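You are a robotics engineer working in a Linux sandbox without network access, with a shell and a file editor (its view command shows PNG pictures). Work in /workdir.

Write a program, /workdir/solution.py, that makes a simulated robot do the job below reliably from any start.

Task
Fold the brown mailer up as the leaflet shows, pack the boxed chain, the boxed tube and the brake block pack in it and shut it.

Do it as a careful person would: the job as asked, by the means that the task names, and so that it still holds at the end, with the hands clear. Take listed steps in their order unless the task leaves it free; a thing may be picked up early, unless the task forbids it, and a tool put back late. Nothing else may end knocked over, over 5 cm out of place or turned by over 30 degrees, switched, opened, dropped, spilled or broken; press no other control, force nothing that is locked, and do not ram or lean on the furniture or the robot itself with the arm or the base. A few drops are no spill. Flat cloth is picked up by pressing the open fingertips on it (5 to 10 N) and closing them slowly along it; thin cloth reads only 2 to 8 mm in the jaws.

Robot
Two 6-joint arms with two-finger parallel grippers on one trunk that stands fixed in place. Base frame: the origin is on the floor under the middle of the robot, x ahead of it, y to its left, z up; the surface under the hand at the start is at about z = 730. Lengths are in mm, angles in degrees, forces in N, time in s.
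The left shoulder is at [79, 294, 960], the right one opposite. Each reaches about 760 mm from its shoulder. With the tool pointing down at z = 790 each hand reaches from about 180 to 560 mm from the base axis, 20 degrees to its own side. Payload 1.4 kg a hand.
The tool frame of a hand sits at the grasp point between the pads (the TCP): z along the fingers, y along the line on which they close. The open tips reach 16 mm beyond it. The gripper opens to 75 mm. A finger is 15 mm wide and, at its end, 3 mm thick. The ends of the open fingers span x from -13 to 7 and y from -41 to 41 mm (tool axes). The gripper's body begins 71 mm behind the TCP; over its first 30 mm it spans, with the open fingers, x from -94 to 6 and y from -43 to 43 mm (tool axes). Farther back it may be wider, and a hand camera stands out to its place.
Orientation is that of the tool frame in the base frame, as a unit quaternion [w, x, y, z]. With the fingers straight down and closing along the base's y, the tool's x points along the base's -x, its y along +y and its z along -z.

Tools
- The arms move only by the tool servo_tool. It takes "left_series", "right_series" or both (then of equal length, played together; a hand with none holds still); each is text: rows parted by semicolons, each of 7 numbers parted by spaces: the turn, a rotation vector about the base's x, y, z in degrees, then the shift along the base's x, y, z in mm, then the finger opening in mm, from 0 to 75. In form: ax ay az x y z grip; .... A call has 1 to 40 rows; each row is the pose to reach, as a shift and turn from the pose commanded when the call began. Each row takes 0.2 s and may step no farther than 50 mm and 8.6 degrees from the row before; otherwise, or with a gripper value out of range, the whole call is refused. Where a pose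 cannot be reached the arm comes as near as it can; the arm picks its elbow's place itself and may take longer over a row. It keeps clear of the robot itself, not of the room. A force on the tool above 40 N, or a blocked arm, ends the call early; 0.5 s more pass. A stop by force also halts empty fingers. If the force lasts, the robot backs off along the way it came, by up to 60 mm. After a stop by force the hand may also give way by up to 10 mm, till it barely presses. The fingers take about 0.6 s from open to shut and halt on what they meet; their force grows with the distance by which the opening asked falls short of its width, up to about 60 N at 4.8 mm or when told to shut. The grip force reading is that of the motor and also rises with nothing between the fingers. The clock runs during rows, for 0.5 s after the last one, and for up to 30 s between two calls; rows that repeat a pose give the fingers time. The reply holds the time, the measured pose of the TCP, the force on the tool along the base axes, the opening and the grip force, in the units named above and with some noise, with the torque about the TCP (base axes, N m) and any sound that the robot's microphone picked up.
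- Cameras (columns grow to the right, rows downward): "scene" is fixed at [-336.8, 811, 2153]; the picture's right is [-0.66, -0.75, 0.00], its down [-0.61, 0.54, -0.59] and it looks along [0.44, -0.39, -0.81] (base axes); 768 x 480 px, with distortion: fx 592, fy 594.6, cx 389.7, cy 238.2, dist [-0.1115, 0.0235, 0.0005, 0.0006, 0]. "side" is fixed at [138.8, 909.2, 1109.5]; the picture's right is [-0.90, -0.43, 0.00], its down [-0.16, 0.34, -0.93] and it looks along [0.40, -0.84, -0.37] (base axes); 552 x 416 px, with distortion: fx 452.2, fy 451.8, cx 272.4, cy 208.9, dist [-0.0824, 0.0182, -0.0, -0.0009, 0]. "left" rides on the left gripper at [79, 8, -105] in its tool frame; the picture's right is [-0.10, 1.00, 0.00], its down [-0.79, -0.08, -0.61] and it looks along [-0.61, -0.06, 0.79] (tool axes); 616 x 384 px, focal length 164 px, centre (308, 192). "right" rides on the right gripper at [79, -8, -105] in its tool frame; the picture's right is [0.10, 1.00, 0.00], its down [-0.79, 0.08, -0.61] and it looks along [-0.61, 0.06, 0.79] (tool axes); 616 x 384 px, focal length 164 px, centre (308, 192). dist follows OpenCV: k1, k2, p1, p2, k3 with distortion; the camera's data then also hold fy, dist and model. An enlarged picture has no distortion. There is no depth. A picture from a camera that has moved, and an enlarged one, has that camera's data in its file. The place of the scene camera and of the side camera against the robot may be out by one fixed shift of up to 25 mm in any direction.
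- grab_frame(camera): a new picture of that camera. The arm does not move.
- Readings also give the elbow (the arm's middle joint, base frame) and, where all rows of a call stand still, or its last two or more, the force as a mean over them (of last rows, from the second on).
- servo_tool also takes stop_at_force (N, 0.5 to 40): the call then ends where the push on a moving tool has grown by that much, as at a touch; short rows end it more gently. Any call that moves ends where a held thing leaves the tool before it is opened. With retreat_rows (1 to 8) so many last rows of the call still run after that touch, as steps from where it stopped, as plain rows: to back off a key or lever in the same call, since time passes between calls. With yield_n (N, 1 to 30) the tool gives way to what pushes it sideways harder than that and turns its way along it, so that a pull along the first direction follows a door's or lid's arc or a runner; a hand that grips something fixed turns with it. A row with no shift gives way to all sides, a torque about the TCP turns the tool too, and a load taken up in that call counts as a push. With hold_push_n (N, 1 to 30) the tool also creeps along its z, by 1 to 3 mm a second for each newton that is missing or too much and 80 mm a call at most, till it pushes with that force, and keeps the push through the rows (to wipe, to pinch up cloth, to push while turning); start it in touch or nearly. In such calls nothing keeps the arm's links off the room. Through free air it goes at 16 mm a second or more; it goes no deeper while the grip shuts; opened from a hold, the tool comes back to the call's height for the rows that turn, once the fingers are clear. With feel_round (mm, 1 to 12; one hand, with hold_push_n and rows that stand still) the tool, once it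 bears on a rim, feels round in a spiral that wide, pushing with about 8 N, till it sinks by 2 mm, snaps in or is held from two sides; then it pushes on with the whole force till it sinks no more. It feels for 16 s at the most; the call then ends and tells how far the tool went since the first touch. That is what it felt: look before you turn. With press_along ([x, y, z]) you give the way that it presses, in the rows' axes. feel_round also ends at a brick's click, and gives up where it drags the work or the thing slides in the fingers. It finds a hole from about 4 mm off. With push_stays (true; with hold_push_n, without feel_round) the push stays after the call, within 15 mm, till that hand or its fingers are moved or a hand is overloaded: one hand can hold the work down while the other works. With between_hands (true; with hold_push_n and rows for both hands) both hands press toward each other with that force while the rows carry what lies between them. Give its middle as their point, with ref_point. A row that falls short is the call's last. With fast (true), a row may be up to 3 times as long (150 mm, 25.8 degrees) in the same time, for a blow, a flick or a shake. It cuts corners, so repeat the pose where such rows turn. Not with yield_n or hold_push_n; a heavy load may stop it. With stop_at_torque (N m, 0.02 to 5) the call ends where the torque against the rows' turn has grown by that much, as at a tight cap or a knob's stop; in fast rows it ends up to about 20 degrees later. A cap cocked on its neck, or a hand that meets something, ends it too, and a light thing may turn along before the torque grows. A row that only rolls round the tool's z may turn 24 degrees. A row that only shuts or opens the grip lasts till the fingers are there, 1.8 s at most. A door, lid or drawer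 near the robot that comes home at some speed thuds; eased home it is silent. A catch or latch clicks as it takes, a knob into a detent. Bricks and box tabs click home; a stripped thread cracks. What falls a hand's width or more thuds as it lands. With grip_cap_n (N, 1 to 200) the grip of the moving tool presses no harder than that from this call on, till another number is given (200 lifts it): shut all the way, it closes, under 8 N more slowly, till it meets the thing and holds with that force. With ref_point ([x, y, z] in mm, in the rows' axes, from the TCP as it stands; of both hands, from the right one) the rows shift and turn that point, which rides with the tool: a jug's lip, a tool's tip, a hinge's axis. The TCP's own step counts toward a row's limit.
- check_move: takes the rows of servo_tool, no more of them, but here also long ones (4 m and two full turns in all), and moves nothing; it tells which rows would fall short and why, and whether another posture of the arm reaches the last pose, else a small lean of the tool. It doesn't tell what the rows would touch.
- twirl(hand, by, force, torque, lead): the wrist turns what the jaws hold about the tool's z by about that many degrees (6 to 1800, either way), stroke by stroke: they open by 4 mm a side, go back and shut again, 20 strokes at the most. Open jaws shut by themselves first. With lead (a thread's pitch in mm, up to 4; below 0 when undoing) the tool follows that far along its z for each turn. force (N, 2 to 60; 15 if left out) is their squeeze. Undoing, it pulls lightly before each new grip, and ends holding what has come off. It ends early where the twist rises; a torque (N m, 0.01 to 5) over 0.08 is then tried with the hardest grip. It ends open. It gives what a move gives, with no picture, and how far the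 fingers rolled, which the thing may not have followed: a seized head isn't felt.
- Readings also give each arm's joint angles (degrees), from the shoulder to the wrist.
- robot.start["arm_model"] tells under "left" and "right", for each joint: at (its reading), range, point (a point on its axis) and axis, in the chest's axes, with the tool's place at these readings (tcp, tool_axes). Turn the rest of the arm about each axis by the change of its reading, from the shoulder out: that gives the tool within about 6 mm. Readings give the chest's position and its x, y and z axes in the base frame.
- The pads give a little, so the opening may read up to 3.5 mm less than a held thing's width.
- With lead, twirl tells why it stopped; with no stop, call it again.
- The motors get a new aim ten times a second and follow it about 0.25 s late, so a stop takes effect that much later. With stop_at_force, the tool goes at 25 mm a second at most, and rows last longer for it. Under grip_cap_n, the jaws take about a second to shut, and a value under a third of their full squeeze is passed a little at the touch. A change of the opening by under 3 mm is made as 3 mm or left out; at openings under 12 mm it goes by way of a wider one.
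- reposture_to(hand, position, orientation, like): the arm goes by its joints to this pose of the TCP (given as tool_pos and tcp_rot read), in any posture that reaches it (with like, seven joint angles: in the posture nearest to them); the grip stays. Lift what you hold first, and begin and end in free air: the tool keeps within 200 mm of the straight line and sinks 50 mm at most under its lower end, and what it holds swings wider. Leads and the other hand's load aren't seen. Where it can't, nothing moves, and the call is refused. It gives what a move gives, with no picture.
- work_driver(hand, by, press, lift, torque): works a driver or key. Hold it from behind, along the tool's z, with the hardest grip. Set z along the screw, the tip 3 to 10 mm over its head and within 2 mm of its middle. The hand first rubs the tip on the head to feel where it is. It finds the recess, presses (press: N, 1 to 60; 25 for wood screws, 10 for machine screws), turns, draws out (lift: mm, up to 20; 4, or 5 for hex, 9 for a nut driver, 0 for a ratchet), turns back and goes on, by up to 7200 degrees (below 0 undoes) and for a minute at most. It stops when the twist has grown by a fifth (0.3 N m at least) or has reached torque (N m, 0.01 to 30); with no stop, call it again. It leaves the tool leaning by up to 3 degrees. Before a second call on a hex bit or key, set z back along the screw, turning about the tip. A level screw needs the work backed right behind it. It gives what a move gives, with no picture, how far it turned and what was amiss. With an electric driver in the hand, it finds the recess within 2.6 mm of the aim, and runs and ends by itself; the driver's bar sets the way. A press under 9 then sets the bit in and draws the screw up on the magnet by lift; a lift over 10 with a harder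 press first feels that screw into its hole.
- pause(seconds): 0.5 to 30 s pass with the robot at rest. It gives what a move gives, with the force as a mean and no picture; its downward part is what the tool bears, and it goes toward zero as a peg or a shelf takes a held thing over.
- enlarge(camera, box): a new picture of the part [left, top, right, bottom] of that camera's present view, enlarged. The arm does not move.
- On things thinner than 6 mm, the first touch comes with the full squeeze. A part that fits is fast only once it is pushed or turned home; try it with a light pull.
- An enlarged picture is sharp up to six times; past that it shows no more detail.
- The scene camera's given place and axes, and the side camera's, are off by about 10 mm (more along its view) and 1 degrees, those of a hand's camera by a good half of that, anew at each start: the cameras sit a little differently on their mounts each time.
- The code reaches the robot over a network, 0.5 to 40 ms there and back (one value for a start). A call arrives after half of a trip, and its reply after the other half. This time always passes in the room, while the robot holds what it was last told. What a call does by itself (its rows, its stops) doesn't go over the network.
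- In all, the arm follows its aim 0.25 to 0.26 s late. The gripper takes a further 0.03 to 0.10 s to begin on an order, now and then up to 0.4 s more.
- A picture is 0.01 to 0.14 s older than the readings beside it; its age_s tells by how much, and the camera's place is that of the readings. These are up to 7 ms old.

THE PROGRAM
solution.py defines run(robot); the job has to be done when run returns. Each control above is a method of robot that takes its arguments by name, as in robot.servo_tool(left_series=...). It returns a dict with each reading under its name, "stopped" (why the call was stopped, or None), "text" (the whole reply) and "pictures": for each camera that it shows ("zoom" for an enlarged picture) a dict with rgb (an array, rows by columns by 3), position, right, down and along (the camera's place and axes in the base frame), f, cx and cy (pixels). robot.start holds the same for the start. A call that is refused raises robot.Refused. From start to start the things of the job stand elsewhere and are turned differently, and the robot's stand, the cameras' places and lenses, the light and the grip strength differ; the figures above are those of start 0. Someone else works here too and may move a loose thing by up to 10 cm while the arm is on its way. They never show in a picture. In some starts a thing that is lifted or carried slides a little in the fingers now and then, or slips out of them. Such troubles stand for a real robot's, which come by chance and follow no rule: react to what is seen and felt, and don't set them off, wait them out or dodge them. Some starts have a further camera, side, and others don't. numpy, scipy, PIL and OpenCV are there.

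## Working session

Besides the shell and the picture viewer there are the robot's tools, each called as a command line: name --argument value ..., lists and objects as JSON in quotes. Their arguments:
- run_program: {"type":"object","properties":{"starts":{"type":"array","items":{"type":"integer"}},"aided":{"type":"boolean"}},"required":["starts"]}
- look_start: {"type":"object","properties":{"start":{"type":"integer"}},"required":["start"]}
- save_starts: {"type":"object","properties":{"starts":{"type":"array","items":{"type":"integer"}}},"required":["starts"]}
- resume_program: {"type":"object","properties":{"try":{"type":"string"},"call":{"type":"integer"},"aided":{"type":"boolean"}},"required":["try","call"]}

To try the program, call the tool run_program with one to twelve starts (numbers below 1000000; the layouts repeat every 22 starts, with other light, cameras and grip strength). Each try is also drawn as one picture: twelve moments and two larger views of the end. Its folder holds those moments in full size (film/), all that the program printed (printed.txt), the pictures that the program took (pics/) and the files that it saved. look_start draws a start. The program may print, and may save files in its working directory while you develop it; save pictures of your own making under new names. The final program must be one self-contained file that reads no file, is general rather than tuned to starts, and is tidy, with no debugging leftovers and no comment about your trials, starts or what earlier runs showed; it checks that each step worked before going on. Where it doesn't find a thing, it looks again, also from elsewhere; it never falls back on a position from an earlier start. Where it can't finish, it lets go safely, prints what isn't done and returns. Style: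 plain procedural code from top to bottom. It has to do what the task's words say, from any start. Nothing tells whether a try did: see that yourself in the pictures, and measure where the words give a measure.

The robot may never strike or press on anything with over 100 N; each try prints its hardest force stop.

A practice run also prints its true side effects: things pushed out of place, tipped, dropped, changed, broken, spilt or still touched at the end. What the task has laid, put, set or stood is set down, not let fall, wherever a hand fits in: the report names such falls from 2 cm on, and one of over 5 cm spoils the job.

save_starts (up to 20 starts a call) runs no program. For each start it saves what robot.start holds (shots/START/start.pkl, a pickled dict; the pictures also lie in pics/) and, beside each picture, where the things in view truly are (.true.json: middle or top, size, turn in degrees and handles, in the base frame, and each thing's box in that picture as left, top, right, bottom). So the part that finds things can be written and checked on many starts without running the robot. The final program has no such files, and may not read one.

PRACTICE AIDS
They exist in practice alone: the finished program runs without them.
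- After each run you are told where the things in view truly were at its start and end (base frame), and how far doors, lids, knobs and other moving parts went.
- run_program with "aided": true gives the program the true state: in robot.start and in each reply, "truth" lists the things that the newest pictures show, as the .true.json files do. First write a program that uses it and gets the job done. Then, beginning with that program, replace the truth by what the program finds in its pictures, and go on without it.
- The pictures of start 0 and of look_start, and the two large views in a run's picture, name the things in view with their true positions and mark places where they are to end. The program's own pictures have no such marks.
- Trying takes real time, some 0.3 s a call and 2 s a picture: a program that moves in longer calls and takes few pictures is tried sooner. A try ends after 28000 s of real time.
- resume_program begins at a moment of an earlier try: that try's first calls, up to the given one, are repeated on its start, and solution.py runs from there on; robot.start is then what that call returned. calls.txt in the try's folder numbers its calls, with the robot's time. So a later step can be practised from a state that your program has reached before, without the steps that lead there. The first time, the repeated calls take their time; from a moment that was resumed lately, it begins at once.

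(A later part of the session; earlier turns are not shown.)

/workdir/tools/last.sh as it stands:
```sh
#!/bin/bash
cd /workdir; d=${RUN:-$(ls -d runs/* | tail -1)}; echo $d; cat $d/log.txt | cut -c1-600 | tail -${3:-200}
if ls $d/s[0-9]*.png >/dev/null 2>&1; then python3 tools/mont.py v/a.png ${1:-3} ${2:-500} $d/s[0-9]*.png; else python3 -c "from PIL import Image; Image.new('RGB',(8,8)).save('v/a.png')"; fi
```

```bash
cd /workdir && cat src/e_look.py src/f_crease.py
```

```text
# ---------------------------------------------------------------- looking round
MAP_X, MAP_Y = np.arange(150, 800, 5.0), np.arange(-150, 650, 5.0)
FROM_ABOVE = [(0, -10, 160, 10), (0, 0, 210, 20)]


def over(u, v, z, tilt=0.0, lean=0.0, roll=0.0):
    """A pose at the mailer with the camera toward its front, the hand tilted to the front and leaning to its right."""
    R = turn([0, 1, 0], lean) @ turn([1, 0, 0], tilt) @ turn(UP, roll) @ axes(-UP, [0, -1, 0])
    return box_frame() @ frame([u, v, z], R)


def facing(hand, point, distance, tilt=0.0, lean=0.0, roll=0.0):
    """A pose in reach whose camera looks at the point, from about this far and from the side of the arm's foot."""
    foot = S[hand]["chain"]["knots"][0]
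    outward = unit((point - foot) * [1, 1, 0])
    R = axes(UP, outward) @ turn([0, 1, 0], -tilt) @ turn([1, 0, 0], lean) @ turn(UP, roll) @ DOWN
    tip = point - R @ (vec(79, 0, -121) + distance * vec(-0.22, 0, 0.975))
    tip[2] = max(tip[2], TABLE + 85)
    easy = vec(*(foot + (310 + 2.5 * tilt) * outward)[:2], min(tip[2], TABLE + 230))
    poses = [frame(tip + k * (easy - tip), R) for k in np.linspace(0, 1, 21)]
    return poses[np.argmax(np.minimum(motors(hand, poses)[1], 12))]


def look(hand, views=FROM_ABOVE, folds=None, drift=(6, 6, 3), grip=75):
    """Find the mailer anew, and the given folds between their bounds, from the first view that shows them."""
    folds = folds or {}
    middle = apply(box_frame(), [0, 30, 20])
    for view in [*views, None, None]:
        T = over(*view) if view else facing(hand, middle, 380, np.random.uniform(5, 25), 0, np.random.uniform(-30, 30))
        if motors(hand, T)[1] < 2:
            continue
        travel(hand, T, 100, grip, rest=2)
        picture, before = photo(hand), box_frame()[:3, 3]
        expect("box", None, drift)
        if not fit_mailer(picture, ~lines_of(folds)):
            continue
        for name, bounds in folds.items():
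            scan_fold(picture, name, *bounds)
        if np.linalg.norm(box_frame()[:3, 3] - before) < 35 and (not folds or fit_mailer(picture)):
            return picture
    raise RuntimeError("the mailer is not to be seen")


def calibrate(hand):
    """Learn an arm's errors from views of the flat blank."""
    fits = []
    for i, view in enumerate([(330, 15, 0, 0), (240, 0, 0, 0), (240, 5, 0, 80), (250, 5, 33, 0), (240, 5, 0, -80),
                              (250, 5, -33, 0), (260, 42, 0, 0), (240, 25, 0, 40), (230, 25, 0, -40)]):
        travel(hand, facing(hand, apply(box_frame(), [0, 30, 0]), *view), 85, 75, rest=2)
        fits.append(fit_mailer(photo(hand)))
        if i and not S[hand].get("tips seen"):
            S[hand]["tips seen"] = see_fingertips(hand)
    if sum(fits) < 5 or not S[hand]["tips seen"]:
        raise RuntimeError(f"the {hand} camera does not show the blank and the fingers well")


def map_table(pictures):
    """Where the table's near edge runs, and how far each place on the table is from the things that stand on it."""
    grid = np.stack(np.meshgrid(MAP_X, MAP_Y, [TABLE], indexing="ij"), -1)[:, :, 0]
    foreign = np.zeros(grid.shape[:2], bool)
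    for picture in pictures:
        brown, green = brown_parts(picture)[:160], picture["rgb"][:160, :, 1]
        brown &= green > 0.55 * np.median(green[brown])
        rest = cv2.morphologyEx((~brown).astype(np.float32), cv2.MORPH_OPEN, np.ones((3, 3)))
        foreign |= sample(rest, project(picture, camera(picture), grid)) > 0.5
    S["edge"] = np.median((foreign * MAP_X[:, None])[MAP_X < 420][:, (MAP_Y > 100) & (MAP_Y < 450)].max(0))
    foreign[MAP_X < S["edge"] + 25] = False
    S["free"] = 5 * cv2.distanceTransform((~foreign).astype(np.uint8), cv2.DIST_L2, 5)


def free_space(points):
    """The least distance from these points to the things on the table."""
    i, j = (np.searchsorted(axis[:-1], np.asarray(points)[..., k]) for k, axis in enumerate((MAP_X, MAP_Y)))
    return S["free"][i, j].min()


def survey():
    """Find the blank, learn both arms' errors from it, and map the table."""
    expect("box", [410, 150, -90], [100, 100, 50])
    park(RIGHT)
    pictures = []
    for x, tilt in ((290, -5), (400, 28)):
        travel(LEFT, frame([x, 190, TABLE + 240], turn([0, 1, 0], -tilt) @ DOWN), 190, 75, rest=2)
        pictures.append(photo(LEFT, [0, 0, 616, 384]))
    if not any(fit_mailer(picture, True, 252, 180) for picture in pictures):
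        look(LEFT, [], drift=(100, 100, 50))
    calibrate(LEFT)
    park(LEFT)
    calibrate(RIGHT)
    park(RIGHT)
    map_table(pictures)
# ---------------------------------------------------------------- creasing the blank with the left hand
KEPT = 0.6  # the share of a fold that the card keeps when it has been held for some seconds


def crease_frame(name, s):
    """On a crease, s from the blank's middle line: y leads out along the flat flap, z out of its parent."""
    parent, point, way, _ = PANELS[name]
    return panel_frames()[parent] @ frame(point + s * np.abs(way[[1, 0, 2]]), np.column_stack([np.cross(way, UP), way, UP]))


def flap_length(name):
    _, point, way, outline = PANELS[name]
    return ((outline - point[:2]) @ way[:2]).max()


def across(C, flip, y, z, lean, shift=0.0):
    """Jaws across a crease, leaning outward; their middle lies shift outward of the point y, z."""
    return C @ frame([0, y, z], turn([1, 0, 0], -lean)) @ frame([0, shift, 0], axes(-UP, [flip, 0, 0]))


def faces(C, flip, angle, reach, tilt=0.0):
    """Holding a flap by its faces, at this reach from its crease."""
    return across(C, flip, reach * cos(angle), reach * sin(angle), 90 - angle) @ frame(0, turn([0, 1, 0], tilt))


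def stance(name, angles):
    """A place on a crease, over the table, and a side for the camera, from which the hand reaches these angles."""
    places = {"front wall": (45, -45), "back ear": (84,), "inner wall": (0,)}[" ".join(name.split()[-2:])]
    creases = [crease_frame(name, s) for s in places]
    creases = [C for C in creases if C[0, 3] > S["edge"] + 10] or [max(creases, key=lambda C: C[0, 3])]
    return roomiest(LEFT, [(C, flip) for C in creases for flip in (1, -1)], lambda c: [faces(*c, a, 38) for a in angles])


def shut_on_card(hand):
    move(hand, [], grip=0, rest=1)
    if not 1 < S[hand]["width"] < 12:
        raise RuntimeError("the fingers missed the card")
    S[hand]["holding"] = True


def take(hand, T, opening=30, back=45):
    travel(hand, T @ frame([0, 0, -back]), 110, opening)
    place(hand, [T])
    shut_on_card(hand)


def release(hand, opening=30, back=45):
    S[hand]["holding"] = False
    move(hand, [pose(hand)], rest=1)
    move(hand, [], grip=opening, rest=1)
    move(hand, [aim(hand) @ frame([0, 0, -back])])


def press_inner(T, flip, width, force):
    return pushing(LEFT, T, -force * UP, [0, flip * width / 2, 0])


def pinch(name, force):
    """Lift a flat flap: one finger presses beside its crease, and the other rolls its edge up."""
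    (C, flip), angle, length = stance(name, (86, 118)), fold(name), flap_length(name)
    edge = length * cos(angle) + HALF_CARD * sin(angle)
    T = across(C, flip, -min(71.5 - edge, 18), 1.0, 3.5, 37.5)
    travel(LEFT, frame((25 + length * sin(angle)) * UP) @ T, 100, 75)
    place(LEFT, [frame(4 * UP) @ T])
    move(LEFT, [T, frame(-1.5 * UP) @ T] + [press_inner(T, flip, 75, k * force) for k in (0.4, 1)], speed=90, rest=1)
    move(LEFT, [], rest=1, grip=0, grip_cap_n=10)
    width = S[LEFT]["width"]
    gap = width - edge
    if gap > 2:
        rows = []
        for k in np.linspace(0, 1, 7)[1:]:
            less = max(gap - 3, 0) * k
            T = across(C, flip, -gap + (gap - 4) * k, 1.0, 3.5 - 34 * k, (width - less) / 2)
            rows.append((press_inner(T, flip, width - less, force), width - 3.2 - 3.1 * int(less / 3.1 + 0.3)))
        play(LEFT, [row for row in rows if motors(LEFT, row[0])[1] > 0] or rows, grip_cap_n=200)
        wait(8)
    T = pose(LEFT)
    move(LEFT, [frame(4 * UP) @ T @ frame([0, -flip * 4, 0]), across(C, flip, -12, 40, -10, 37.5)], grip=75, grip_cap_n=200)
    expect(name, angle + 12, 8)


def grab(name, C, flip, lean):
    """Get the outer finger under a raised flap and take it by its faces; tells how far from the crease."""
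    angle, length = fold(name), flap_length(name)
    edge = length * vec(cos(angle), sin(angle)) + 2.5 * vec(sin(angle), -cos(angle))
    up = vec(sin(lean), cos(lean))
    depth = min(22, (apply(C, [0, *edge])[2] - TABLE - 3) / cos(lean))
    under = edge - depth * up
    travel(LEFT, across(C, flip, *(under + [8, 0] + 45 * up), lean, -18), 100, 36)
    place(LEFT, [across(C, flip, *(under + [k, 0]), lean, -18) for k in (8, 0)], speed=100)
    held = across(C, flip, *((length - depth) * up), lean)
    rows = [(between(across(C, flip, *under, lean, -w / 2), held, k), w) for w, k in ((28, 0), (20, 0), (14, 0.2), (9, 0.6))]
    play(LEFT, rows + [(held, 9)] * 2)
    shut_on_card(LEFT)
    return length - depth


def bend(name, lean, top):
    """Take a flap by its faces and hold it folded over."""
    C, flip = stance(name, (90 - lean, top))
    while top > 80 and motors(LEFT, faces(C, flip, top, 40))[1] < 5:
        top -= 3
    while lean > 20 and motors(LEFT, across(C, flip, 85, 45, lean, -18))[1] < 3:
        lean -= 2
    reach = grab(name, C, flip, lean)
    move(LEFT, [faces(C, flip, a, reach) for a in np.linspace(90 - lean, top, 10)], rest=1)
    wait(8)
    move(LEFT, [faces(C, flip, a, reach) for a in np.linspace(top, KEPT * top + 3, 6)], rest=1)
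    release(LEFT)
    expect(name, KEPT * top, 8)


def overfold(name, angle, lean=22):
    """Squeeze a raised flap over toward a finger that holds its parent down."""
    (C, flip), inside = stance(name, (87, 90 + lean)), flap_length(name) - 7

    def jaws(k, width):
        return across(C, flip, -inside, 1.0, -3 - (lean - 3) * k, width / 2)

    def pressed(k, width):
        return press_inner(jaws(k, width), flip, width, 15), width

    out = frame(12 * C[:3, 1])
    travel(LEFT, frame(70 * UP) @ out @ jaws(0, 75), 100, 75)
    place(LEFT, [frame(8 * UP) @ out @ jaws(0, 75), frame(4 * UP) @ jaws(0, 75)], speed=100)
    last = (inside * sin(angle) + HALF_CARD * (1 + cos(angle))) / sin(angle - lean)
    squeeze = [pressed(1, w) for w in np.linspace(75, last, 12)]
    play(LEFT, [(frame(-z * UP) @ jaws(0, 75), 75) for z in (0, 1.5, 3)] + [pressed(0, 75)] * 2
         + [pressed(k, 75) for k in np.linspace(0, 1, 9)] + squeeze[:1] + squeeze + squeeze[-1:])
    wait(12)
    away = ((0, 0, 1), (0, 4, 1), (5, 12, 0.8), (10, 35, 0.6), (10, 70, 0.4))
    play(LEFT, squeeze[::-2] + squeeze[:1] + [(frame(z * UP + y * C[:3, 1]) @ jaws(k, 75), 75) for y, z, k in away])
    expect(name, KEPT * (angle - 4), 8)


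def ear_grip(name, angle, flip):
    """Holding an ear of the raised front wall from its top edge."""
    C = crease_frame(name, -100)
    return C @ frame(0, turn([1, 0, 0], angle)) @ frame([0, 38, 0], axes([-np.sign(C[2, 0]), 0, 0], [0, flip, 0]))


def turn_ear(name, top):
    angles = np.linspace(fold(name), top, 14)
    flip = roomiest(LEFT, (1, -1), lambda f: [ear_grip(name, a, f) for a in angles])
    take(LEFT, ear_grip(name, angles[0], flip))
    move(LEFT, [ear_grip(name, a, flip) for a in angles], rest=1)
    wait(12)
    move(LEFT, [ear_grip(name, a, flip) for a in np.linspace(top, KEPT * top + 3, 6)], rest=1)
    release(LEFT)
    expect(name, KEPT * (top - 6), 8)


def footprint():
    """Points along the edges of the mailer's panels."""
    return line_points(S["x"], LINE_ENDS).reshape(-1, 3)


def carry(goal, lift=8, opening=30):
    """Take the mailer by its front wall to a place (x, y, turn), keeping it off the things on the table."""
    middle = frame([0, 60, 0])
    here, there = box_frame() @ middle, frame([*goal[:2], TABLE], turn(UP, goal[2])) @ middle
    points = footprint()

    def shifts(detour):
        return [frame([-detour * min(2 * sin(180 * k), 1), 0, 0]) @ between(here, there, k) @ inv(here)
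                for k in np.linspace(0, 1, 13)]

    def poses(choice):
        s, flip, tilt = choice
        return [shift @ faces(crease_frame("front wall", s), flip, fold("front wall"), 38, tilt) for shift in way]

    def space(way, beyond):
        swept = np.vstack([apply(shift, points) for shift in way[1:-1]])
        return free_space(np.vstack([swept[swept[:, 0] > beyond], here[:3, 3]]))

    way = max((shifts(detour) for detour in (0, 25, 50, 75, 100)), key=lambda way: min(space(way, 630), 20))
    lift = lift if space(way, 0) > 10 else 55
    path = poses(roomiest(LEFT, [(s * f, f, t) for t in (0, -20, 20) for s in (30, -30) for f in (1, -1)], poses))
    take(LEFT, path[0], opening)
    move(LEFT, [frame(lift * UP) @ T for T in path], speed=90)
    place(LEFT, path[-1:], speed=90)
    expect("box", goal, [8, 8, 3])
    release(LEFT, opening)


def tip_over(side, angle):
    """Tip the blank by its front wall, so that the table bends the flaps on that side."""
    s = -1 if side == LEFT else 1
    C, pivot = crease_frame("front wall", 0), box_frame() @ frame([s * 98.3, 0, HALF_CARD])

    def poses(flip):
        upright = inv(pivot) @ faces(C, flip, 90, 36, -20 * s * flip)
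        return [faces(C, flip, fold("front wall"), 36, -20 * s * flip)] + [
            pivot @ frame(0, turn([0, s, 0], a)) @ upright for a in np.linspace(0, angle, 12)]

    path = poses(roomiest(LEFT, (1, -1), poses))
    take(LEFT, path[0])
    move(LEFT, path, rest=1)
    wait(8)
    move(LEFT, path[::-1], rest=1)
    release(LEFT)
    for part, share in ((" outer wall", 0.52), (" back ear", 0.4), (" lid wing", 0.3)):
        expect(side + part, max(fold(side + part), share * angle), 8)
    for name in (side + " wall top", side + " inner wall", "back wall", "lid"):
        expect(name, None, 4)


def raise_side(side, top):
    """Crease a side's outer wall, and the two folds above it, by holding its inner wall."""
    outer, between_walls, inner = (side + part for part in (" outer wall", " wall top", " inner wall"))
    lean = 30 + fold(outer) + fold(between_walls)
    C, flip = stance(inner, (90 - lean, 150 - lean))
    reach, foot = grab(inner, C, flip, lean), crease_frame(outer, 0)

    def held(wall, rest):
        point = sum(length * vec(cos(a), sin(a)) for length, a in ((61, wall), (6.7, wall + rest / 2), (reach, wall + rest)))
        return across(foot, flip, *point, 90 - wall - rest)

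    move(LEFT, [held(*a) for a in np.linspace((fold(outer), 60 - fold(outer)), (top, 42), 12)], speed=60, rest=1)
    wait(10)
    move(LEFT, [held(*a) for a in np.linspace((top, 42), (KEPT * top + 2, 27), 6)], rest=1)
    release(LEFT)
    for name, angle in ((outer, KEPT * top), (between_walls, 12), (inner, 14)):
        expect(name, angle, 8)


def work_fold(name, least, step, tries=3, views=FROM_ABOVE):
    """Repeat a step, looking after each, till a fold rests at this angle or more."""
    for attempt in range(tries):
        before = fold(name)
        if before >= least:
            break
        try:
            step(attempt)
        except RuntimeError as trouble:
            print(f"{name}: {trouble}")
            back_off(LEFT)
        look(LEFT, views, {name: (before - 10, 112)})
    return fold(name) >= least


def need(done, what):
    if not done:
        raise RuntimeError(what)


def bring_to(goal, slack, **options):
    """Carry the mailer to a place unless it lies within this slack of it (mm, and half as many degrees)."""
    for _ in range(3):
        miss = S["x"][PART["box"]] - goal
        if np.hypot(*miss[:2]) < slack and abs((miss[2] + 180) % 360 - 180) < slack / 2:
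            return
        try:
            carry(goal, **options)
        except RuntimeError as trouble:
            print(f"carrying the mailer: {trouble}")
            back_off(LEFT)
        expect("front wall", None, 3)
        look(LEFT)


def raise_flap(name, force, lean):
    """Bring a flap that may still lie flat to where it stands up."""
    for _ in range(2):
        work_fold(name, 15, lambda attempt: pinch(name, force + 2 * attempt), 5)
        if work_fold(name, 45, lambda attempt: bend(name, lean, 117), 2):
            return
    raise RuntimeError(f"the {name} does not come up")


def creasing_place():
    return vec(max(S["edge"] + 48, 345), 300, -90)


def crease_front():
    look(LEFT)
    raise_flap("front wall", 24, 38)
    bring_to(creasing_place(), 20)
    work_fold("front wall", 60, lambda attempt: bend("front wall", 35, 120))
    need(work_fold("front wall", 75, lambda attempt: overfold("front wall", 150), 2) or fold("front wall") > 66,
         "the front wall does not stay up")
    for side in HANDS:
        ear = side + " front ear"
        bring_to(creasing_place(), 25)
        need(work_fold(ear, 83, lambda attempt: turn_ear(ear, 155 + 5 * attempt)) or fold(ear) > 72, f"the {ear} springs back")


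def crease_sides():
    for side in HANDS:
        bring_to(creasing_place(), 30)
        need(work_fold(side + " outer wall", 18, lambda attempt: tip_over(side, 65)), f"the {side} side does not come up")
    for side in HANDS:
        ear = side + " back ear"
        bring_to(creasing_place(), 30)
        raise_flap(ear, 16, 30)
        need(work_fold(ear, 83, lambda attempt: overfold(ear, 157 + 4 * attempt)) or fold(ear) > 72, f"the {ear} springs back")
    for side in HANDS:
        work_fold(side + " outer wall", 41, lambda attempt: raise_side(side, 80), 2)
```

```bash
cd /workdir && cat src/g_walls.py src/i_lid.py src/z_dev.py tools/build.py tools/drylib.py tools/d1.py; cat /tmp/t.py
```

```text
# ---------------------------------------------------------------- putting the walls together
def beside(s, u, v, z, tilt, lean=0.0, shift=0.0):
    """Jaws across the wall on side s, tilted to the front and leaning outward; their middle lies shift outward of u."""
    R = turn([0, s, 0], lean) @ turn([1, 0, 0], tilt) @ axes(-UP, [0, -1, 0])
    return box_frame() @ frame([s * u, v, z], R) @ frame([0, -s * shift, 0])


def side_point(outer, top, reach):
    """Where the inner wall's outer face is, at this reach from its crease: distance from the middle and height."""
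    way = outer + top
    return (vec(98.3, HALF_CARD) + 61 * vec(cos(outer), sin(outer)) + 6.7 * vec(cos(way - top / 2), sin(way - top / 2))
            + reach * vec(cos(way), sin(way)) + HALF_CARD * vec(sin(way), -cos(way)))


def roll_rows(s, outer, top, v, tilt, reach=37):
    """One finger wraps the side flap over the ears, while the other comes down outside it."""
    rows = []
    for a, top in zip(np.r_[np.linspace(outer, 90, 10), [90] * 22], np.r_[np.linspace(top, 35, 10), np.linspace(42, 172, 22)]):
        u, z = side_point(a, top, reach)
        if a + top < 103:
            u, z = side_point(a, top, 59) - (59 - reach) * vec(cos(103), sin(103))
        u += np.interp(a + top, [150, 190], [3, 0])
        width = np.clip(100 + np.interp(top, [110, 140, 172], [25, 6, 1]) - u, 0, 60)
        rows.append((beside(s, u, v, z, tilt, 0, width / 2), width))
    return rows


def by_back_ear(s, wall, height, reach, tilt):
    """Holding a back ear by its faces, with the back wall at this angle."""
    return beside(s, 95, 59 + height * cos(wall) - reach * sin(wall), HALF_CARD + height * sin(wall) + reach * cos(wall),
                  tilt + wall)


def by_front_ear(s, wall, height, reach, tilt):
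    return beside(s, 95, -59 - height * cos(wall) + reach * sin(wall), HALF_CARD + height * sin(wall) + reach * cos(wall),
                  tilt + 90 - wall)
# ---------------------------------------------------------------- the lid
def lid_frame(angle):
    """On the lid's hinge: z leads along the lid, y out of its top."""
    return box_frame() @ frame([0, 59, 62.5], turn([1, 0, 0], angle))


def by_wing(s, angle, tilt, flip, lid=0.0, height=62, reach=30):
    """Holding a lid wing by its faces, from above and outside."""
    wing = lid_frame(lid) @ frame([s * 87.4, 0, height], turn(UP, -s * angle))
    return wing @ frame([s * reach, 0, 0], axes([-s * sin(tilt), 0, -cos(tilt)], [s * flip, 0, 0]))


def by_tuck(angle, lid, flip, u=0.0, tilt=0.0, reach=32):
    """Holding the tuck flap by its faces."""
    tuck = lid_frame(lid) @ frame([u, 0, 114.3], turn([1, 0, 0], angle))
    return tuck @ frame([0, 0, reach], axes([-sin(tilt), 0, -cos(tilt)], [flip, 0, 0]))


def astride(lid, tuck, reach, lean, flip, u, spare=0.0):
    """One fingertip on the tuck flap's face, at this reach from its crease, and the other on the lid."""
    flap = lid_frame(lid) @ frame([u, 0, 114.3], turn([1, 0, 0], tuck))
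    front = apply(flap, [0, HALF_CARD, reach])
    R = box_frame()[:3, :3] @ turn([1, 0, 0], lean) @ axes(-UP, [flip, 0, 0])
    width = min((reach * sin(tuck) + HALF_CARD * (1 - cos(tuck))) / cos(lid - lean) + spare, 75)
    return frame(front, R) @ frame([0, -flip * width / 2, 0]), width


def on_lid(lid, back, lean, width, flip, u):
    """The rear fingertip on the lid, this far behind its front edge."""
    R = box_frame()[:3, :3] @ turn([1, 0, 0], lean) @ axes(-UP, [flip, 0, 0])
    return frame(apply(lid_frame(lid), [u, HALF_CARD, 114.3 - back]), R) @ frame([0, flip * width / 2, 0]), width


# ---------------------------------------------------------------- dev helpers
import pickle, time, traceback, sys, warnings
from PIL import Image
warnings.simplefilter('ignore')
np.set_printoptions(precision=1, suppress=True, linewidth=200)
DEV = dict(n=0, calls=[], truth={}, t0=time.time(), simt=0, base=0, said={}, merits=[], k=0, states={})
L, R = HANDS
ab = lambda k: ''.join(w[0] for w in k.split()).upper() if k != 'lid' else 'LID'
I_ = lambda a: ','.join(str(round(x)) for x in a)
ncall = lambda: DEV['base'] + len(DEV['calls'])


def log(*a, file='log.txt'):
    for name in {file, 'trace.txt'}:
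        with open(name, "a") as f: f.write(f"[{ncall()} {DEV['simt']:.0f}s] " + ' '.join(map(str, a)) + '\n')


def print(*a): log('PRINT', *a)


def remember():
    DEV['states'][ncall()] = pickle.dumps((ncall(), {k: v for k, v in S.items() if k not in ('robot', 'free')}))


def where():
    names = [f.name for f in traceback.extract_stack() if f.filename.endswith('solution.py')]
    return '>'.join([n for n in names if n not in ('run', 'main', 'call', 'where', 'play', 'move', '<lambda>', 'work_fold', 'fit_mailer', 'wrapped', '<genexpr>')][-2:])


def st(t, h=L, file='log.txt'):
    M = box_frame(); T = inv(M) @ pose(h); now = angles().split(); old = DEV['said']; key = lambda a: a.split('=')[0] if '=' in a else 'M'
    new = [a for a in now if old.get(key(a)) != a]; old.update({key(a): a for a in now})
    log(t, h[0], '@' + I_(T[:3, 3]), 'z' + I_(np.degrees(np.arcsin(T[:2, 2]))), 'F' + I_(S[h]['force'] @ M[:3, :3]), f"w{S[h]['width']} g{S[h]['squeeze']:.0f}", *new, file=file)


class Spy:
    def __init__(self, robot):
        self.r = robot; self.start = robot.start; self.Refused = robot.Refused
        self.keep("start", {}, robot.start); DEV['calls'].clear()
        DEV['cams'] = dict(robot.start.get('pictures', {}))
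    def keep(self, name, kw, r):
        for t in r.get("truth", []): DEV["truth"][t["name"].replace("brown mailer ", "")] = dict(t, call=len(DEV['calls']) + 1)
        DEV['simt'] = r.get('time', DEV['simt'])
        DEV['last'] = r
        DEV["calls"].append((name, kw, {k: v for k, v in r.items() if k not in ("pictures", "text")}))
        if r.get('stopped'): log('STOPPED', where(), r['stopped'])
        for k in r:
            if not (k.startswith(('left_', 'right_', 'chest')) or 'joints allow' in k or k in ('stopped', 'text', 'time', 'truth', 'pictures', 'taken', 'arm_model', 'stops so far') or k.startswith('stopped in')) and name not in ('check_move', 'enlarge', 'start', 'grab_frame'): log('NOTE', k, r[k])
    def __getattr__(self, name):
        def call(**kw):
            remember()
            r = getattr(self.r, name)(**kw); self.keep(name, kw, r)
            if name in ('servo_tool', 'pause'):
                DEV['hand'] = R if 'right_series' in kw else L if 'left_series' in kw else DEV.get('hand', L)
                c = S['clicks']; note(r); S['clicks'] = c; st(where(), DEV['hand'], 'trace.txt')
            return r
        return call


def dev_proj(p, X):
    d = np.array(X) - p['position']
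    x = d @ p['right'] / (d @ p['along']); y = d @ p['down'] / (d @ p['along'])
    k = p.get('dist', [0] * 5); r2 = x * x + y * y; s = 1 + k[0] * r2 + k[1] * r2 * r2
    return np.array([p['cx'] + p['f'] * x * s, p['cy'] + p.get('fy', p['f']) * y * s]), d @ p['along']


def snap(name, X=(0, 0, 40), half=150, cam='side'):
    if cam not in DEV['cams']:
        DEV['cams'][cam] = S['robot'].grab_frame(camera=cam)['pictures'][cam]
    p = DEV['cams'][cam]; c, d = dev_proj(p, apply(box_frame(), X)); H, W = p['rgb'].shape[:2]
    h = min(half * p['f'] / d, H / 2 - 1); w = h * W / H
    c = np.clip(c, [w, h], [W - w, H - h])
    z = S['robot'].enlarge(camera=cam, box=[int(c[0] - w), int(c[1] - h), int(c[0] + w), int(c[1] + h)])
    Image.fromarray(z['pictures']['zoom']['rgb']).save(f"s{DEV['n']:02d}_{name}.png"); DEV['n'] += 1


def true_box():
    m = DEV['truth']['brown mailer']
    return frame([m['centre'][0], m['centre'][1], TABLE], turn(UP, m['yaw']))


def angles():
    n = len(DEV['calls']); m = DEV['truth'].get('brown mailer')
    if not m: return ''
    return f"M{m['centre'][0]:.0f},{m['centre'][1]:.0f},{m['yaw']:.0f}{',t%d' % m['tilt'] if m.get('tilt') else ''}{'' if m['call']>=n else '?'} " + ' '.join(f"{ab(k)}={t['now']:.0f}" for k, t in sorted(DEV['truth'].items()) if 'now' in t and t['call'] >= n and (abs(t['now']) > 1.5 or ab(k) in DEV['said']))


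def dev_merit(p, im, x, w, m, inner=merit):
    v = inner(p, im, x, w, m); DEV['merits'].append(f'{m.sum():.0f}/{len(m)}:{v:.2f}'); return v
merit = dev_merit


def dev_fit(p, *a, inner=fit_mailer):
    x0, d0 = S['x'].copy(), S['doubt'].copy(); DEV['merits'].clear(); ok = inner(p, *a); T = DEV['truth']; n = len(DEV['calls'])
    if not p.get('kept'):
        p['kept'] = 1; q = dict(p, rgb=cv2.imencode('.png', p['rgb'])[1])
        pickle.dump(dict(p=q, x=x0, doubt=d0, truth=T, chain=S[p['hand']]['chain'], call=n, args=a), open(f"look{ncall():04d}.pkl", 'wb'))
    m = T.get('brown mailer'); err = S['x'][30:33] - ([*m['centre'][:2], m['yaw']] if m else 0); err[2] = (err[2] + 180) % 360 - 180
    changed = [f"{ab(k)}={fold(k):.0f}" for k, v in zip(FOLDS, DEV.get('folds', np.zeros(16))) if abs(fold(k) - v) > 1.5]; DEV['folds'] = S['x'][33:49].copy()
    bad = [f"!{ab(k)}{fold(k):.0f}/{T[k]['now']:.0f}" for k in FOLDS if k in T and T[k]['call'] >= n - 1 and abs(T[k]['now'] - fold(k)) > 5]
    log('fit', where().replace('>dev_fit', ''), p['hand'][0], 'ok' if ok else 'FAILED', *DEV['merits'], ('err' if m else 'at') + I_(err), *changed, *bad)
    return ok
fit_mailer = dev_fit


def mark(name):
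    log('MARK', name, 'real', round(time.time() - DEV['t0']), angles())
    pickle.dump((ncall(), {k: v for k, v in S.items() if k != 'robot'}), open(f'mark_{name}.pkl', 'wb'))


def resume(robot):
    import base64, zlib
    n, state = pickle.loads(zlib.decompress(base64.b64decode(RESUME)))
    S.clear(); S.update(state); S['robot'] = robot; DEV['base'] = n; c = S['clicks']; note(robot.start); S['clicks'] = c


def overlay(picture, x=None):
    x = S['x'] if x is None else x
    im = picture['rgb'].astype(np.float32); im = np.clip(im * 150 / np.median(im[:200, :, 0]), 0, 255).astype(np.uint8)
    C = camera(picture, x); X = line_points(x, LINE_ENDS); hid = hidden(X.mean(1), C[:3, 3], panel_frames(x))
    for p in project(picture, C, X)[~hid]:
        if abs(p).max() > 3000: continue
        a, b = p[0] * .75 + p[1] * .25, p[0] * .25 + p[1] * .75
        cv2.line(im, tuple((a * 16).round().astype(int).tolist()), tuple((b * 16).round().astype(int).tolist()), (0, 255, 255), 1, cv2.LINE_AA, 4)
    return im


def main(robot):
    resume(robot) if RESUME_AT else begin(robot)
    for name in STAGES.split(','):
        globals()[name](); mark(name)
        if name == 'survey':
            log('edge', S['edge'], S['x'][:15], S['x'][15:30]); Image.fromarray(np.clip(S['free'][::-1, ::-1] * 3, 0, 255).astype(np.uint8)).save('map.png')


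def run(robot):
    spy = Spy(robot)
    try:
        main(spy)
    except Exception:
        log('FAIL ' + ' | '.join(l.strip() for l in traceback.format_exc().splitlines()[5:] if not set(l) <= set(' ~^') and 'File' not in l)[-400:])
    finally:
        pickle.dump(DEV['calls'], open('calls.pkl', 'wb'))
        remember(); pickle.dump((DEV['states'], S.get('free')), open('states.pkl', 'wb'))
        log('real time', round(time.time() - DEV['t0']))
import sys,glob,base64,zlib,pickle
parts=sorted(glob.glob('/workdir/src/*.py'))+[a for a in sys.argv[1:] if a.endswith('.py')]
txt='\n\n'.join(open(p).read() for p in parts)
res=None
for a in sys.argv[1:]:
    if '=' in a: txt+='\n'+a+'\n'
    elif ':' in a:
        run,name=a.split(':'); run,_,st=run.partition('_'); d=glob.glob(f'/workdir/runs/{int(run):03d}_start{st or "*"}')[0]
        if name.isdigit():
            states,free=pickle.load(open(f'{d}/states.pkl','rb')); n,s=pickle.loads(states[int(name)]); s['free']=free; b=pickle.dumps((n,s))
        else: b=open(f'{d}/mark_{name}.pkl','rb').read()
        res=name
        txt+='\nRESUME=%r\n'%base64.b64encode(zlib.compress(b))
        print('resume',d.split('/')[-1],pickle.loads(b)[0])
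    elif not a.endswith('.py'): txt+='\nSTAGES=%r\n'%a
txt+='\nRESUME_AT=%r\n'%res
open('/workdir/solution.py','w').write(txt)
compile(txt,'solution.py','exec')
# dry run: perfect tracking, no pictures; ROOM collects min joint room per primitive
exec(open('/workdir/tools/lib.py').read())
exec(open('/workdir/tools/model.py').read().replace('def check(','def mcheck(').replace('def save(','def msave('))
ROOM={}; GAPS=True
def where():
    names=[f.name for f in traceback.extract_stack() if '/src/' in f.filename]
    return '>'.join([n for n in names if n not in ('run','main','play','move','<lambda>','work_fold','place','raise_flap','bring_to')][1:3])
def play(h,P,**o):
    w=where(); q,room=motors(h,[T for T,_ in P]); ROOM[w]=min(ROOM.get(w,99),round(room.min())); DEV['rows']=DEV.get('rows',0)+len(P)+2.5
    if GAPS:
        cs=[mcheck({h:P[j],other(h):(aim(other(h)),S[other(h)]['grip'])}) for j in sorted(set(list(range(0,len(P),5))+[len(P)-1]))]
        ROOM['GAP '+w]=min(ROOM.get('GAP '+w,99),min(int(c.split('GAP')[1]) for c in cs)-18)
        if any('PLATE' in c for c in cs): ROOM['PLATE '+w]=0
    S[h].update(sent=q[-1],joints=q[-1],grip=P[-1][1],width=68 if o.get('grip_cap_n')==10 and 'pinch' in w else max(P[-1][1],2.2))
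def fit_mailer(*a): return True
def photo(h,box=None): return dict(hand=h)
def scan_fold(*a): pass
def see_fingertips(h): return True
def wait(t): DEV['rows']=DEV.get('rows',0)+5*t
EDGE_X=[240,350,165,335,270,270,220,265,215,235,235,230,230,210,200,240,240,255,205,185]
def map_table(p): S['free']=np.full((len(MAP_X),len(MAP_Y)),99.)
def tight(n=6):
    r={k:v for k,v in ROOM.items() if v<n}; ROOM.clear(); return r
import builtins; print=builtins.print
exec(open('/workdir/tools/drylib.py').read())
for n in map(int,sys.argv[1:]) if sys.argv[1:] else range(20):
    begin(FakeRobot(n)); m=truth_of(n)['brown mailer']; S['edge']=EDGE_X[n]; DEV['rows']=0
    def fit_mailer(*a):
        if len(a)>2: expect('box',[*m['centre'][:2],m['yaw']],1)
        return True
    try: survey(); crease_front(); crease_sides()
    except RuntimeError as e: print(e)
    print(n,round(DEV['rows']*.2),tight())
exec(open('/workdir/tools/lib.py').read())
d='/workdir/runs/079_start8'; S.update(pickle.load(open(d+'/mark_probe.pkl','rb'))[1]); S['x'][:30]=0
for k,(y,z,t,r,Ts,txt) in enumerate(pickle.load(open(d+'/probe.pkl','rb'))):
    m=re.search(r'\(row (\d+): ([^;(]*)',txt); room=motors(L,Ts)[1]; mine=np.argmax(np.r_[room<0,True]); i=int(m[1])-1 if m else 25
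    if y: print((y,z) if k%9==0 else '',f'{t}/{r}:{400-10*i}{10*(i-mine):+d}',end='\n' if k%9==8 else '')
```

```bash
cd /workdir; cat tools/model.py tools/lib.py tools/l.sh tools/mont.py
```

```text
# offline geometry: hand/arm/box clouds, clearances, drawing. exec after lib.py
from scipy.spatial import cKDTree
from PIL import Image
sn=lambda a:np.sin(np.radians(a)); cs=lambda a:np.cos(np.radians(a))
FH=[0,25,45,58,68,87]; FX=[-7,-28,-47,-66,-92,-94]; FT=[3,8,15,21,25,25]
def hand_boxes(w,hand):
    B=[]
    for s in (1,-1):
        for i in range(len(FH)-2):
            B.append([[x,s*(w/2+t*k),-h] for h,xl,t in zip(FH[i:i+2],FX[i:i+2],FT[i:i+2]) for x in (xl,6) for k in (0,1)])
    box=lambda x,y,z:[[a,b,c] for c in z for a in x for b in y]
    yy=max(43,w/2+25)
    B.append(box((-94,6),(-yy,yy),(-68,-87))); B.append(box((-94,6),(-43,43),(-87,-117)))
    B.append(box((-70,-16),(-27,27),(-117,-215)))
    c=8 if hand=='left' else -8
    B.append(box((63,95),(c-14,c+14),(-105,-137)))
    B.append([[x,c*k+y,z+dz] for x,z,k in ((-15,-165,0),(70,-125,1)) for dz in (-5,5) for y in (-5,5)])
    return np.array(B,float)
def fill(b,step=6):
    b=b.reshape(2,2,2,3); n=[int(np.ceil(np.linalg.norm(np.take(b,1,a)-np.take(b,0,a),axis=-1).max()/step))+1 for a in range(3)]
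    g=np.stack(np.meshgrid(*[np.linspace(0,1,k) for k in n],indexing='ij'),-1).reshape(-1,3); g=g[((g==0)|(g==1)).any(1)]
    W=np.stack([1-g,g],-1); return np.einsum('ni,nj,nk,ijkc->nc',W[:,0],W[:,1],W[:,2],b)
_HC={}
def hand_cloud(w,hand):
    k=(round(w),hand)
    if k not in _HC: _HC[k]=np.vstack([fill(b,5 if i<8 else 9) for i,b in enumerate(hand_boxes(w,hand))])
    return _HC[k]
def arm_caps(hand,q):
    T,P,A=forward(S[hand]['chain'],q)
    return [(P[1],P[2],38),(P[2],P[2],50),(P[2]+.25*(P[3]-P[2]),P[3],36),(P[3],P[4]+15*A[4],34)]
def cap_balls(C): return np.array([[*(a+(b-a)*t),r] for a,b,r in C for t in np.linspace(0,1,2+int(np.linalg.norm(b-a)/15))])
AB=lambda n:n.upper() if n in('lid','base') else ''.join(w[0] for w in n.split()).upper()
def setf(**k):
    for n in FOLDS: expect(n,k.get(AB(n),0),1)
def box_polys(M=None,ang=None): return {AB(n):(F,PANELS[n][3]) for n,F in panel_frames().items()}
def poly_dist(F,poly,X):
    L=apply(inv(F),X); a=poly; e=np.roll(poly,-1,0)-a; r=L[:,None,:2]-a
    t=np.clip((r*e).sum(-1)/(e*e).sum(-1),0,1); d=np.linalg.norm(r-t[...,None]*e,axis=-1).min(1)
    c=e[:,0]*r[...,1]-e[:,1]*r[...,0]; d[(c>=0).all(1)|(c<=0).all(1)]=0
    return np.hypot(d,L[:,2])-1.5
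def solve(hand,T): return motors(hand,T)
def check(poses,M=None,ang={},near=6):
    """poses: hand -> (T,width)"""
    txt=[];C={};Bl={}
    for h,(T,w) in poses.items():
        q,m=solve(h,T); C[h]=apply(T,hand_cloud(w,h)); Bl[h]=cap_balls(arm_caps(h,q))
        s=f"{h[0]} m{m:.0f} q{q.round().astype(int).tolist()} low{C[h][:,2].min()-730:.0f}"
        X=np.vstack([np.c_[C[h],np.zeros(len(C[h]))],Bl[h][-8:]]); d=(np.hypot(np.maximum(X[:,0]-140,0),np.maximum(abs(X[:,2]-885)-12,0))-X[:,3]).min()
        if d<25: s+=f' PLATE{d:.0f}'
        if M is not None:
            s+=''.join(f' {n}:{d:.0f}' for n,(F,p) in box_polys(M,ang).items() if (d:=poly_dist(F,p,C[h]).min())<near)
        txt.append(s)
    if len(C)==2:
        tl,tr=cKDTree(C['left']),cKDTree(C['right']); l,r=Bl['left'],Bl['right']
        d=min(tl.query(C['right'])[0].min(),(tl.query(r[:,:3])[0]-r[:,3]).min(),(tr.query(l[:,:3])[0]-l[:,3]).min(),(np.linalg.norm(l[:,None,:3]-r[:,:3],axis=-1)-l[:,3:]-r[:,3]).min())
        txt.append(f'GAP{d:.0f}')
    return ' | '.join(txt)
def draw(poses,M=None,ang={},eye=(-0.5,1,0.6),at=None,scale=1.0,size=(480,400),cam=None,img=None):
    at=M[:3,3]+[0,0,80] if at is None else np.array(at); f=-unit(eye); r=unit(np.cross(f,UP if abs(f[2])<.99 else [1,0,0])); d=np.cross(f,r)
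    def pr(X):
        X=np.asarray(X,float)
        if cam is not None:
            D=X-cam['position']; z=D@cam['along']; return np.stack([cam['cx']+cam['f']*(D@cam['right'])/z,cam['cy']+cam['f']*(D@cam['down'])/z],-1),z
        return np.stack([(X-at)@r*scale+size[0]/2,(X-at)@d*scale+size[1]/2],-1),(X-at)@f
    im=np.full((size[1],size[0],3),255,np.uint8) if img is None else img.copy(); Z=np.full(im.shape[:2],1e9); faces=[]
    if M is not None:
        for n,(F,p) in box_polys(M,ang).items(): faces.append((apply(F,np.c_[p,np.zeros(len(p))]),(215,165,105)))
    for h,(T,w) in poses.items():
        for b in hand_boxes(w,h):
            b=apply(T,b)
            for k in ((0,1,3,2),(4,5,7,6),(0,1,5,4),(2,3,7,6),(0,2,6,4),(1,3,7,5)): faces.append((b[list(k)],(120,150,220) if h=='left' else (130,200,130)))
    yy,xx=np.mgrid[:im.shape[0],:im.shape[1]]
    for X,c in faces:
        p,z=pr(X); ip=[np.round(p*16).astype(np.int32)]
        if img is not None: cv2.polylines(im,ip,True,(255,255,0) if c[0]>200 else (0,255,255),1,cv2.LINE_AA,4); continue
        m=np.zeros(im.shape[:2],np.uint8); cv2.fillPoly(m,ip,1,shift=4); cv2.polylines(m,ip,True,2,1,shift=4); k=m>0
        co=np.linalg.lstsq(np.c_[p,np.ones(len(p))],z,rcond=None)[0]; zz=np.clip(co[0]*xx[k]+co[1]*yy[k]+co[2],z.min(),z.max())-(m[k]==2)*.7
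        n=np.cross(X[1]-X[0],X[2]-X[0]); sh=.6+.4*abs(n@unit([.3,.5,.8]))/(np.linalg.norm(n)+1e-9)
        ok=zz<Z[k]; Y,Xx=yy[k][ok],xx[k][ok]; Z[Y,Xx]=zz[ok]; im[Y,Xx]=np.where((m[k][ok]==2)[:,None],40,np.array(c)*sh)
    for h,(T,w) in poses.items():
        for b in cap_balls(arm_caps(h,solve(h,T)[0]))[::2]:
            p,z=pr(b[:3]); cv2.circle(im,tuple(np.round(p).astype(int).tolist()),int(b[3]*(scale if cam is None else cam['f']/z)),(150,150,150),1,cv2.LINE_AA)
    return im
def save(ims,cols=3,path='/workdir/v/a.png'):
    ims=list(ims)+[np.zeros_like(ims[0])]*(-len(ims)%cols)
    Image.fromarray(np.vstack([np.hstack(ims[i:i+cols]) for i in range(0,len(ims),cols)])).save(path)
import glob,pickle,json,sys
for _p in sorted(glob.glob('/workdir/src/*.py')): exec(compile(open(_p).read(),_p,'exec'))
class FakeRobot:
    def __init__(s,n): s.start=pickle.load(open(f'/workdir/shots/{n}/start.pkl','rb'))
def truth_of(n):
    T={}
    for f in glob.glob(f'/workdir/shots/{n}/pics/*.true.json'):
        for t in json.load(open(f))['things']: T[t['name']]=t
    return T
def log(*a): print(*a)
import builtins; print=builtins.print
#!/bin/bash
/workdir/tools/last.sh ${1:-3} ${2:-450} ${3:-200} | sed -E 's/ ([lr]) \[.*\] w/ \1 w/; s/play \[[^]]*\] //; s/left /L/g; s/right /R/g; s/(f)ront |(b)ack |(o)uter |(i)nner /\1\2\3\4/g; s/wall top/wt/g; s/wall/w/g; s/ear\x27/e/g; s/\x27//g; s/: /:/g' | cut -c1-250
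import sys
from PIL import Image, ImageDraw
# usage: mont.py out cols width files...
out=sys.argv[1]; cols=int(sys.argv[2]); w=int(sys.argv[3]); fs=sys.argv[4:]
ims=[Image.open(f).convert('RGB') for f in fs]
ims=[i.resize((w,int(i.height*w/i.width)),Image.LANCZOS) for i in ims]
h=max(i.height for i in ims); rows=(len(ims)+cols-1)//cols
M=Image.new('RGB',(cols*w,rows*h))
for k,i in enumerate(ims):
    d=ImageDraw.Draw(i); t='/'.join(fs[k].split('/')[-3:]); d.rectangle([0,0,6*len(t)+4,11],fill=(0,0,0)); d.text((2,0),t,fill=(255,255,0))
    M.paste(i,((k%cols)*w,(k//cols)*h))
M.save(out)
```

```bash
cd /workdir && python3 /tmp/t.py; nproc
```

```text
(300, 735) 0/0:250+10 0/90:220+0 0/-90:220+0 25/0:310-20 25/90:250+70 25/-90:250+70 42/0:320+40 42/90:310+70 42/-90:310+70
(300, 790) 0/0:210+50 0/90:220+0 0/-90:220+0 25/0:250+50 25/90:250+50 25/-90:250+50 42/0:320+30 42/90:320+60 42/-90:310+70
(300, 900) 0/0:190+70 0/90:180+40 0/-90:180+40 25/0:260+40 25/90:210+60 25/-90:210+60 42/0:290+30 42/90:220+110 42/-90:210+120
(130, 735) 0/0:250+10 0/90:280+10 0/-90:220+0 25/0:310-20 25/90:340+10 25/-90:240+30 42/0:320-20 42/90:350+0 42/-90:300+30
(130, 790) 0/0:160+100 0/90:280+10 0/-90:220+0 25/0:190+110 25/90:340+10 25/-90:250+20 42/0:320-10 42/90:350+0 42/-90:260+70
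(130, 900) 0/0:150+110 0/90:280+10 0/-90:150+70 25/0:150+150 25/90:340+10 25/-90:150+120 42/0:150+170 42/90:350+0 42/-90:150+180
2
```

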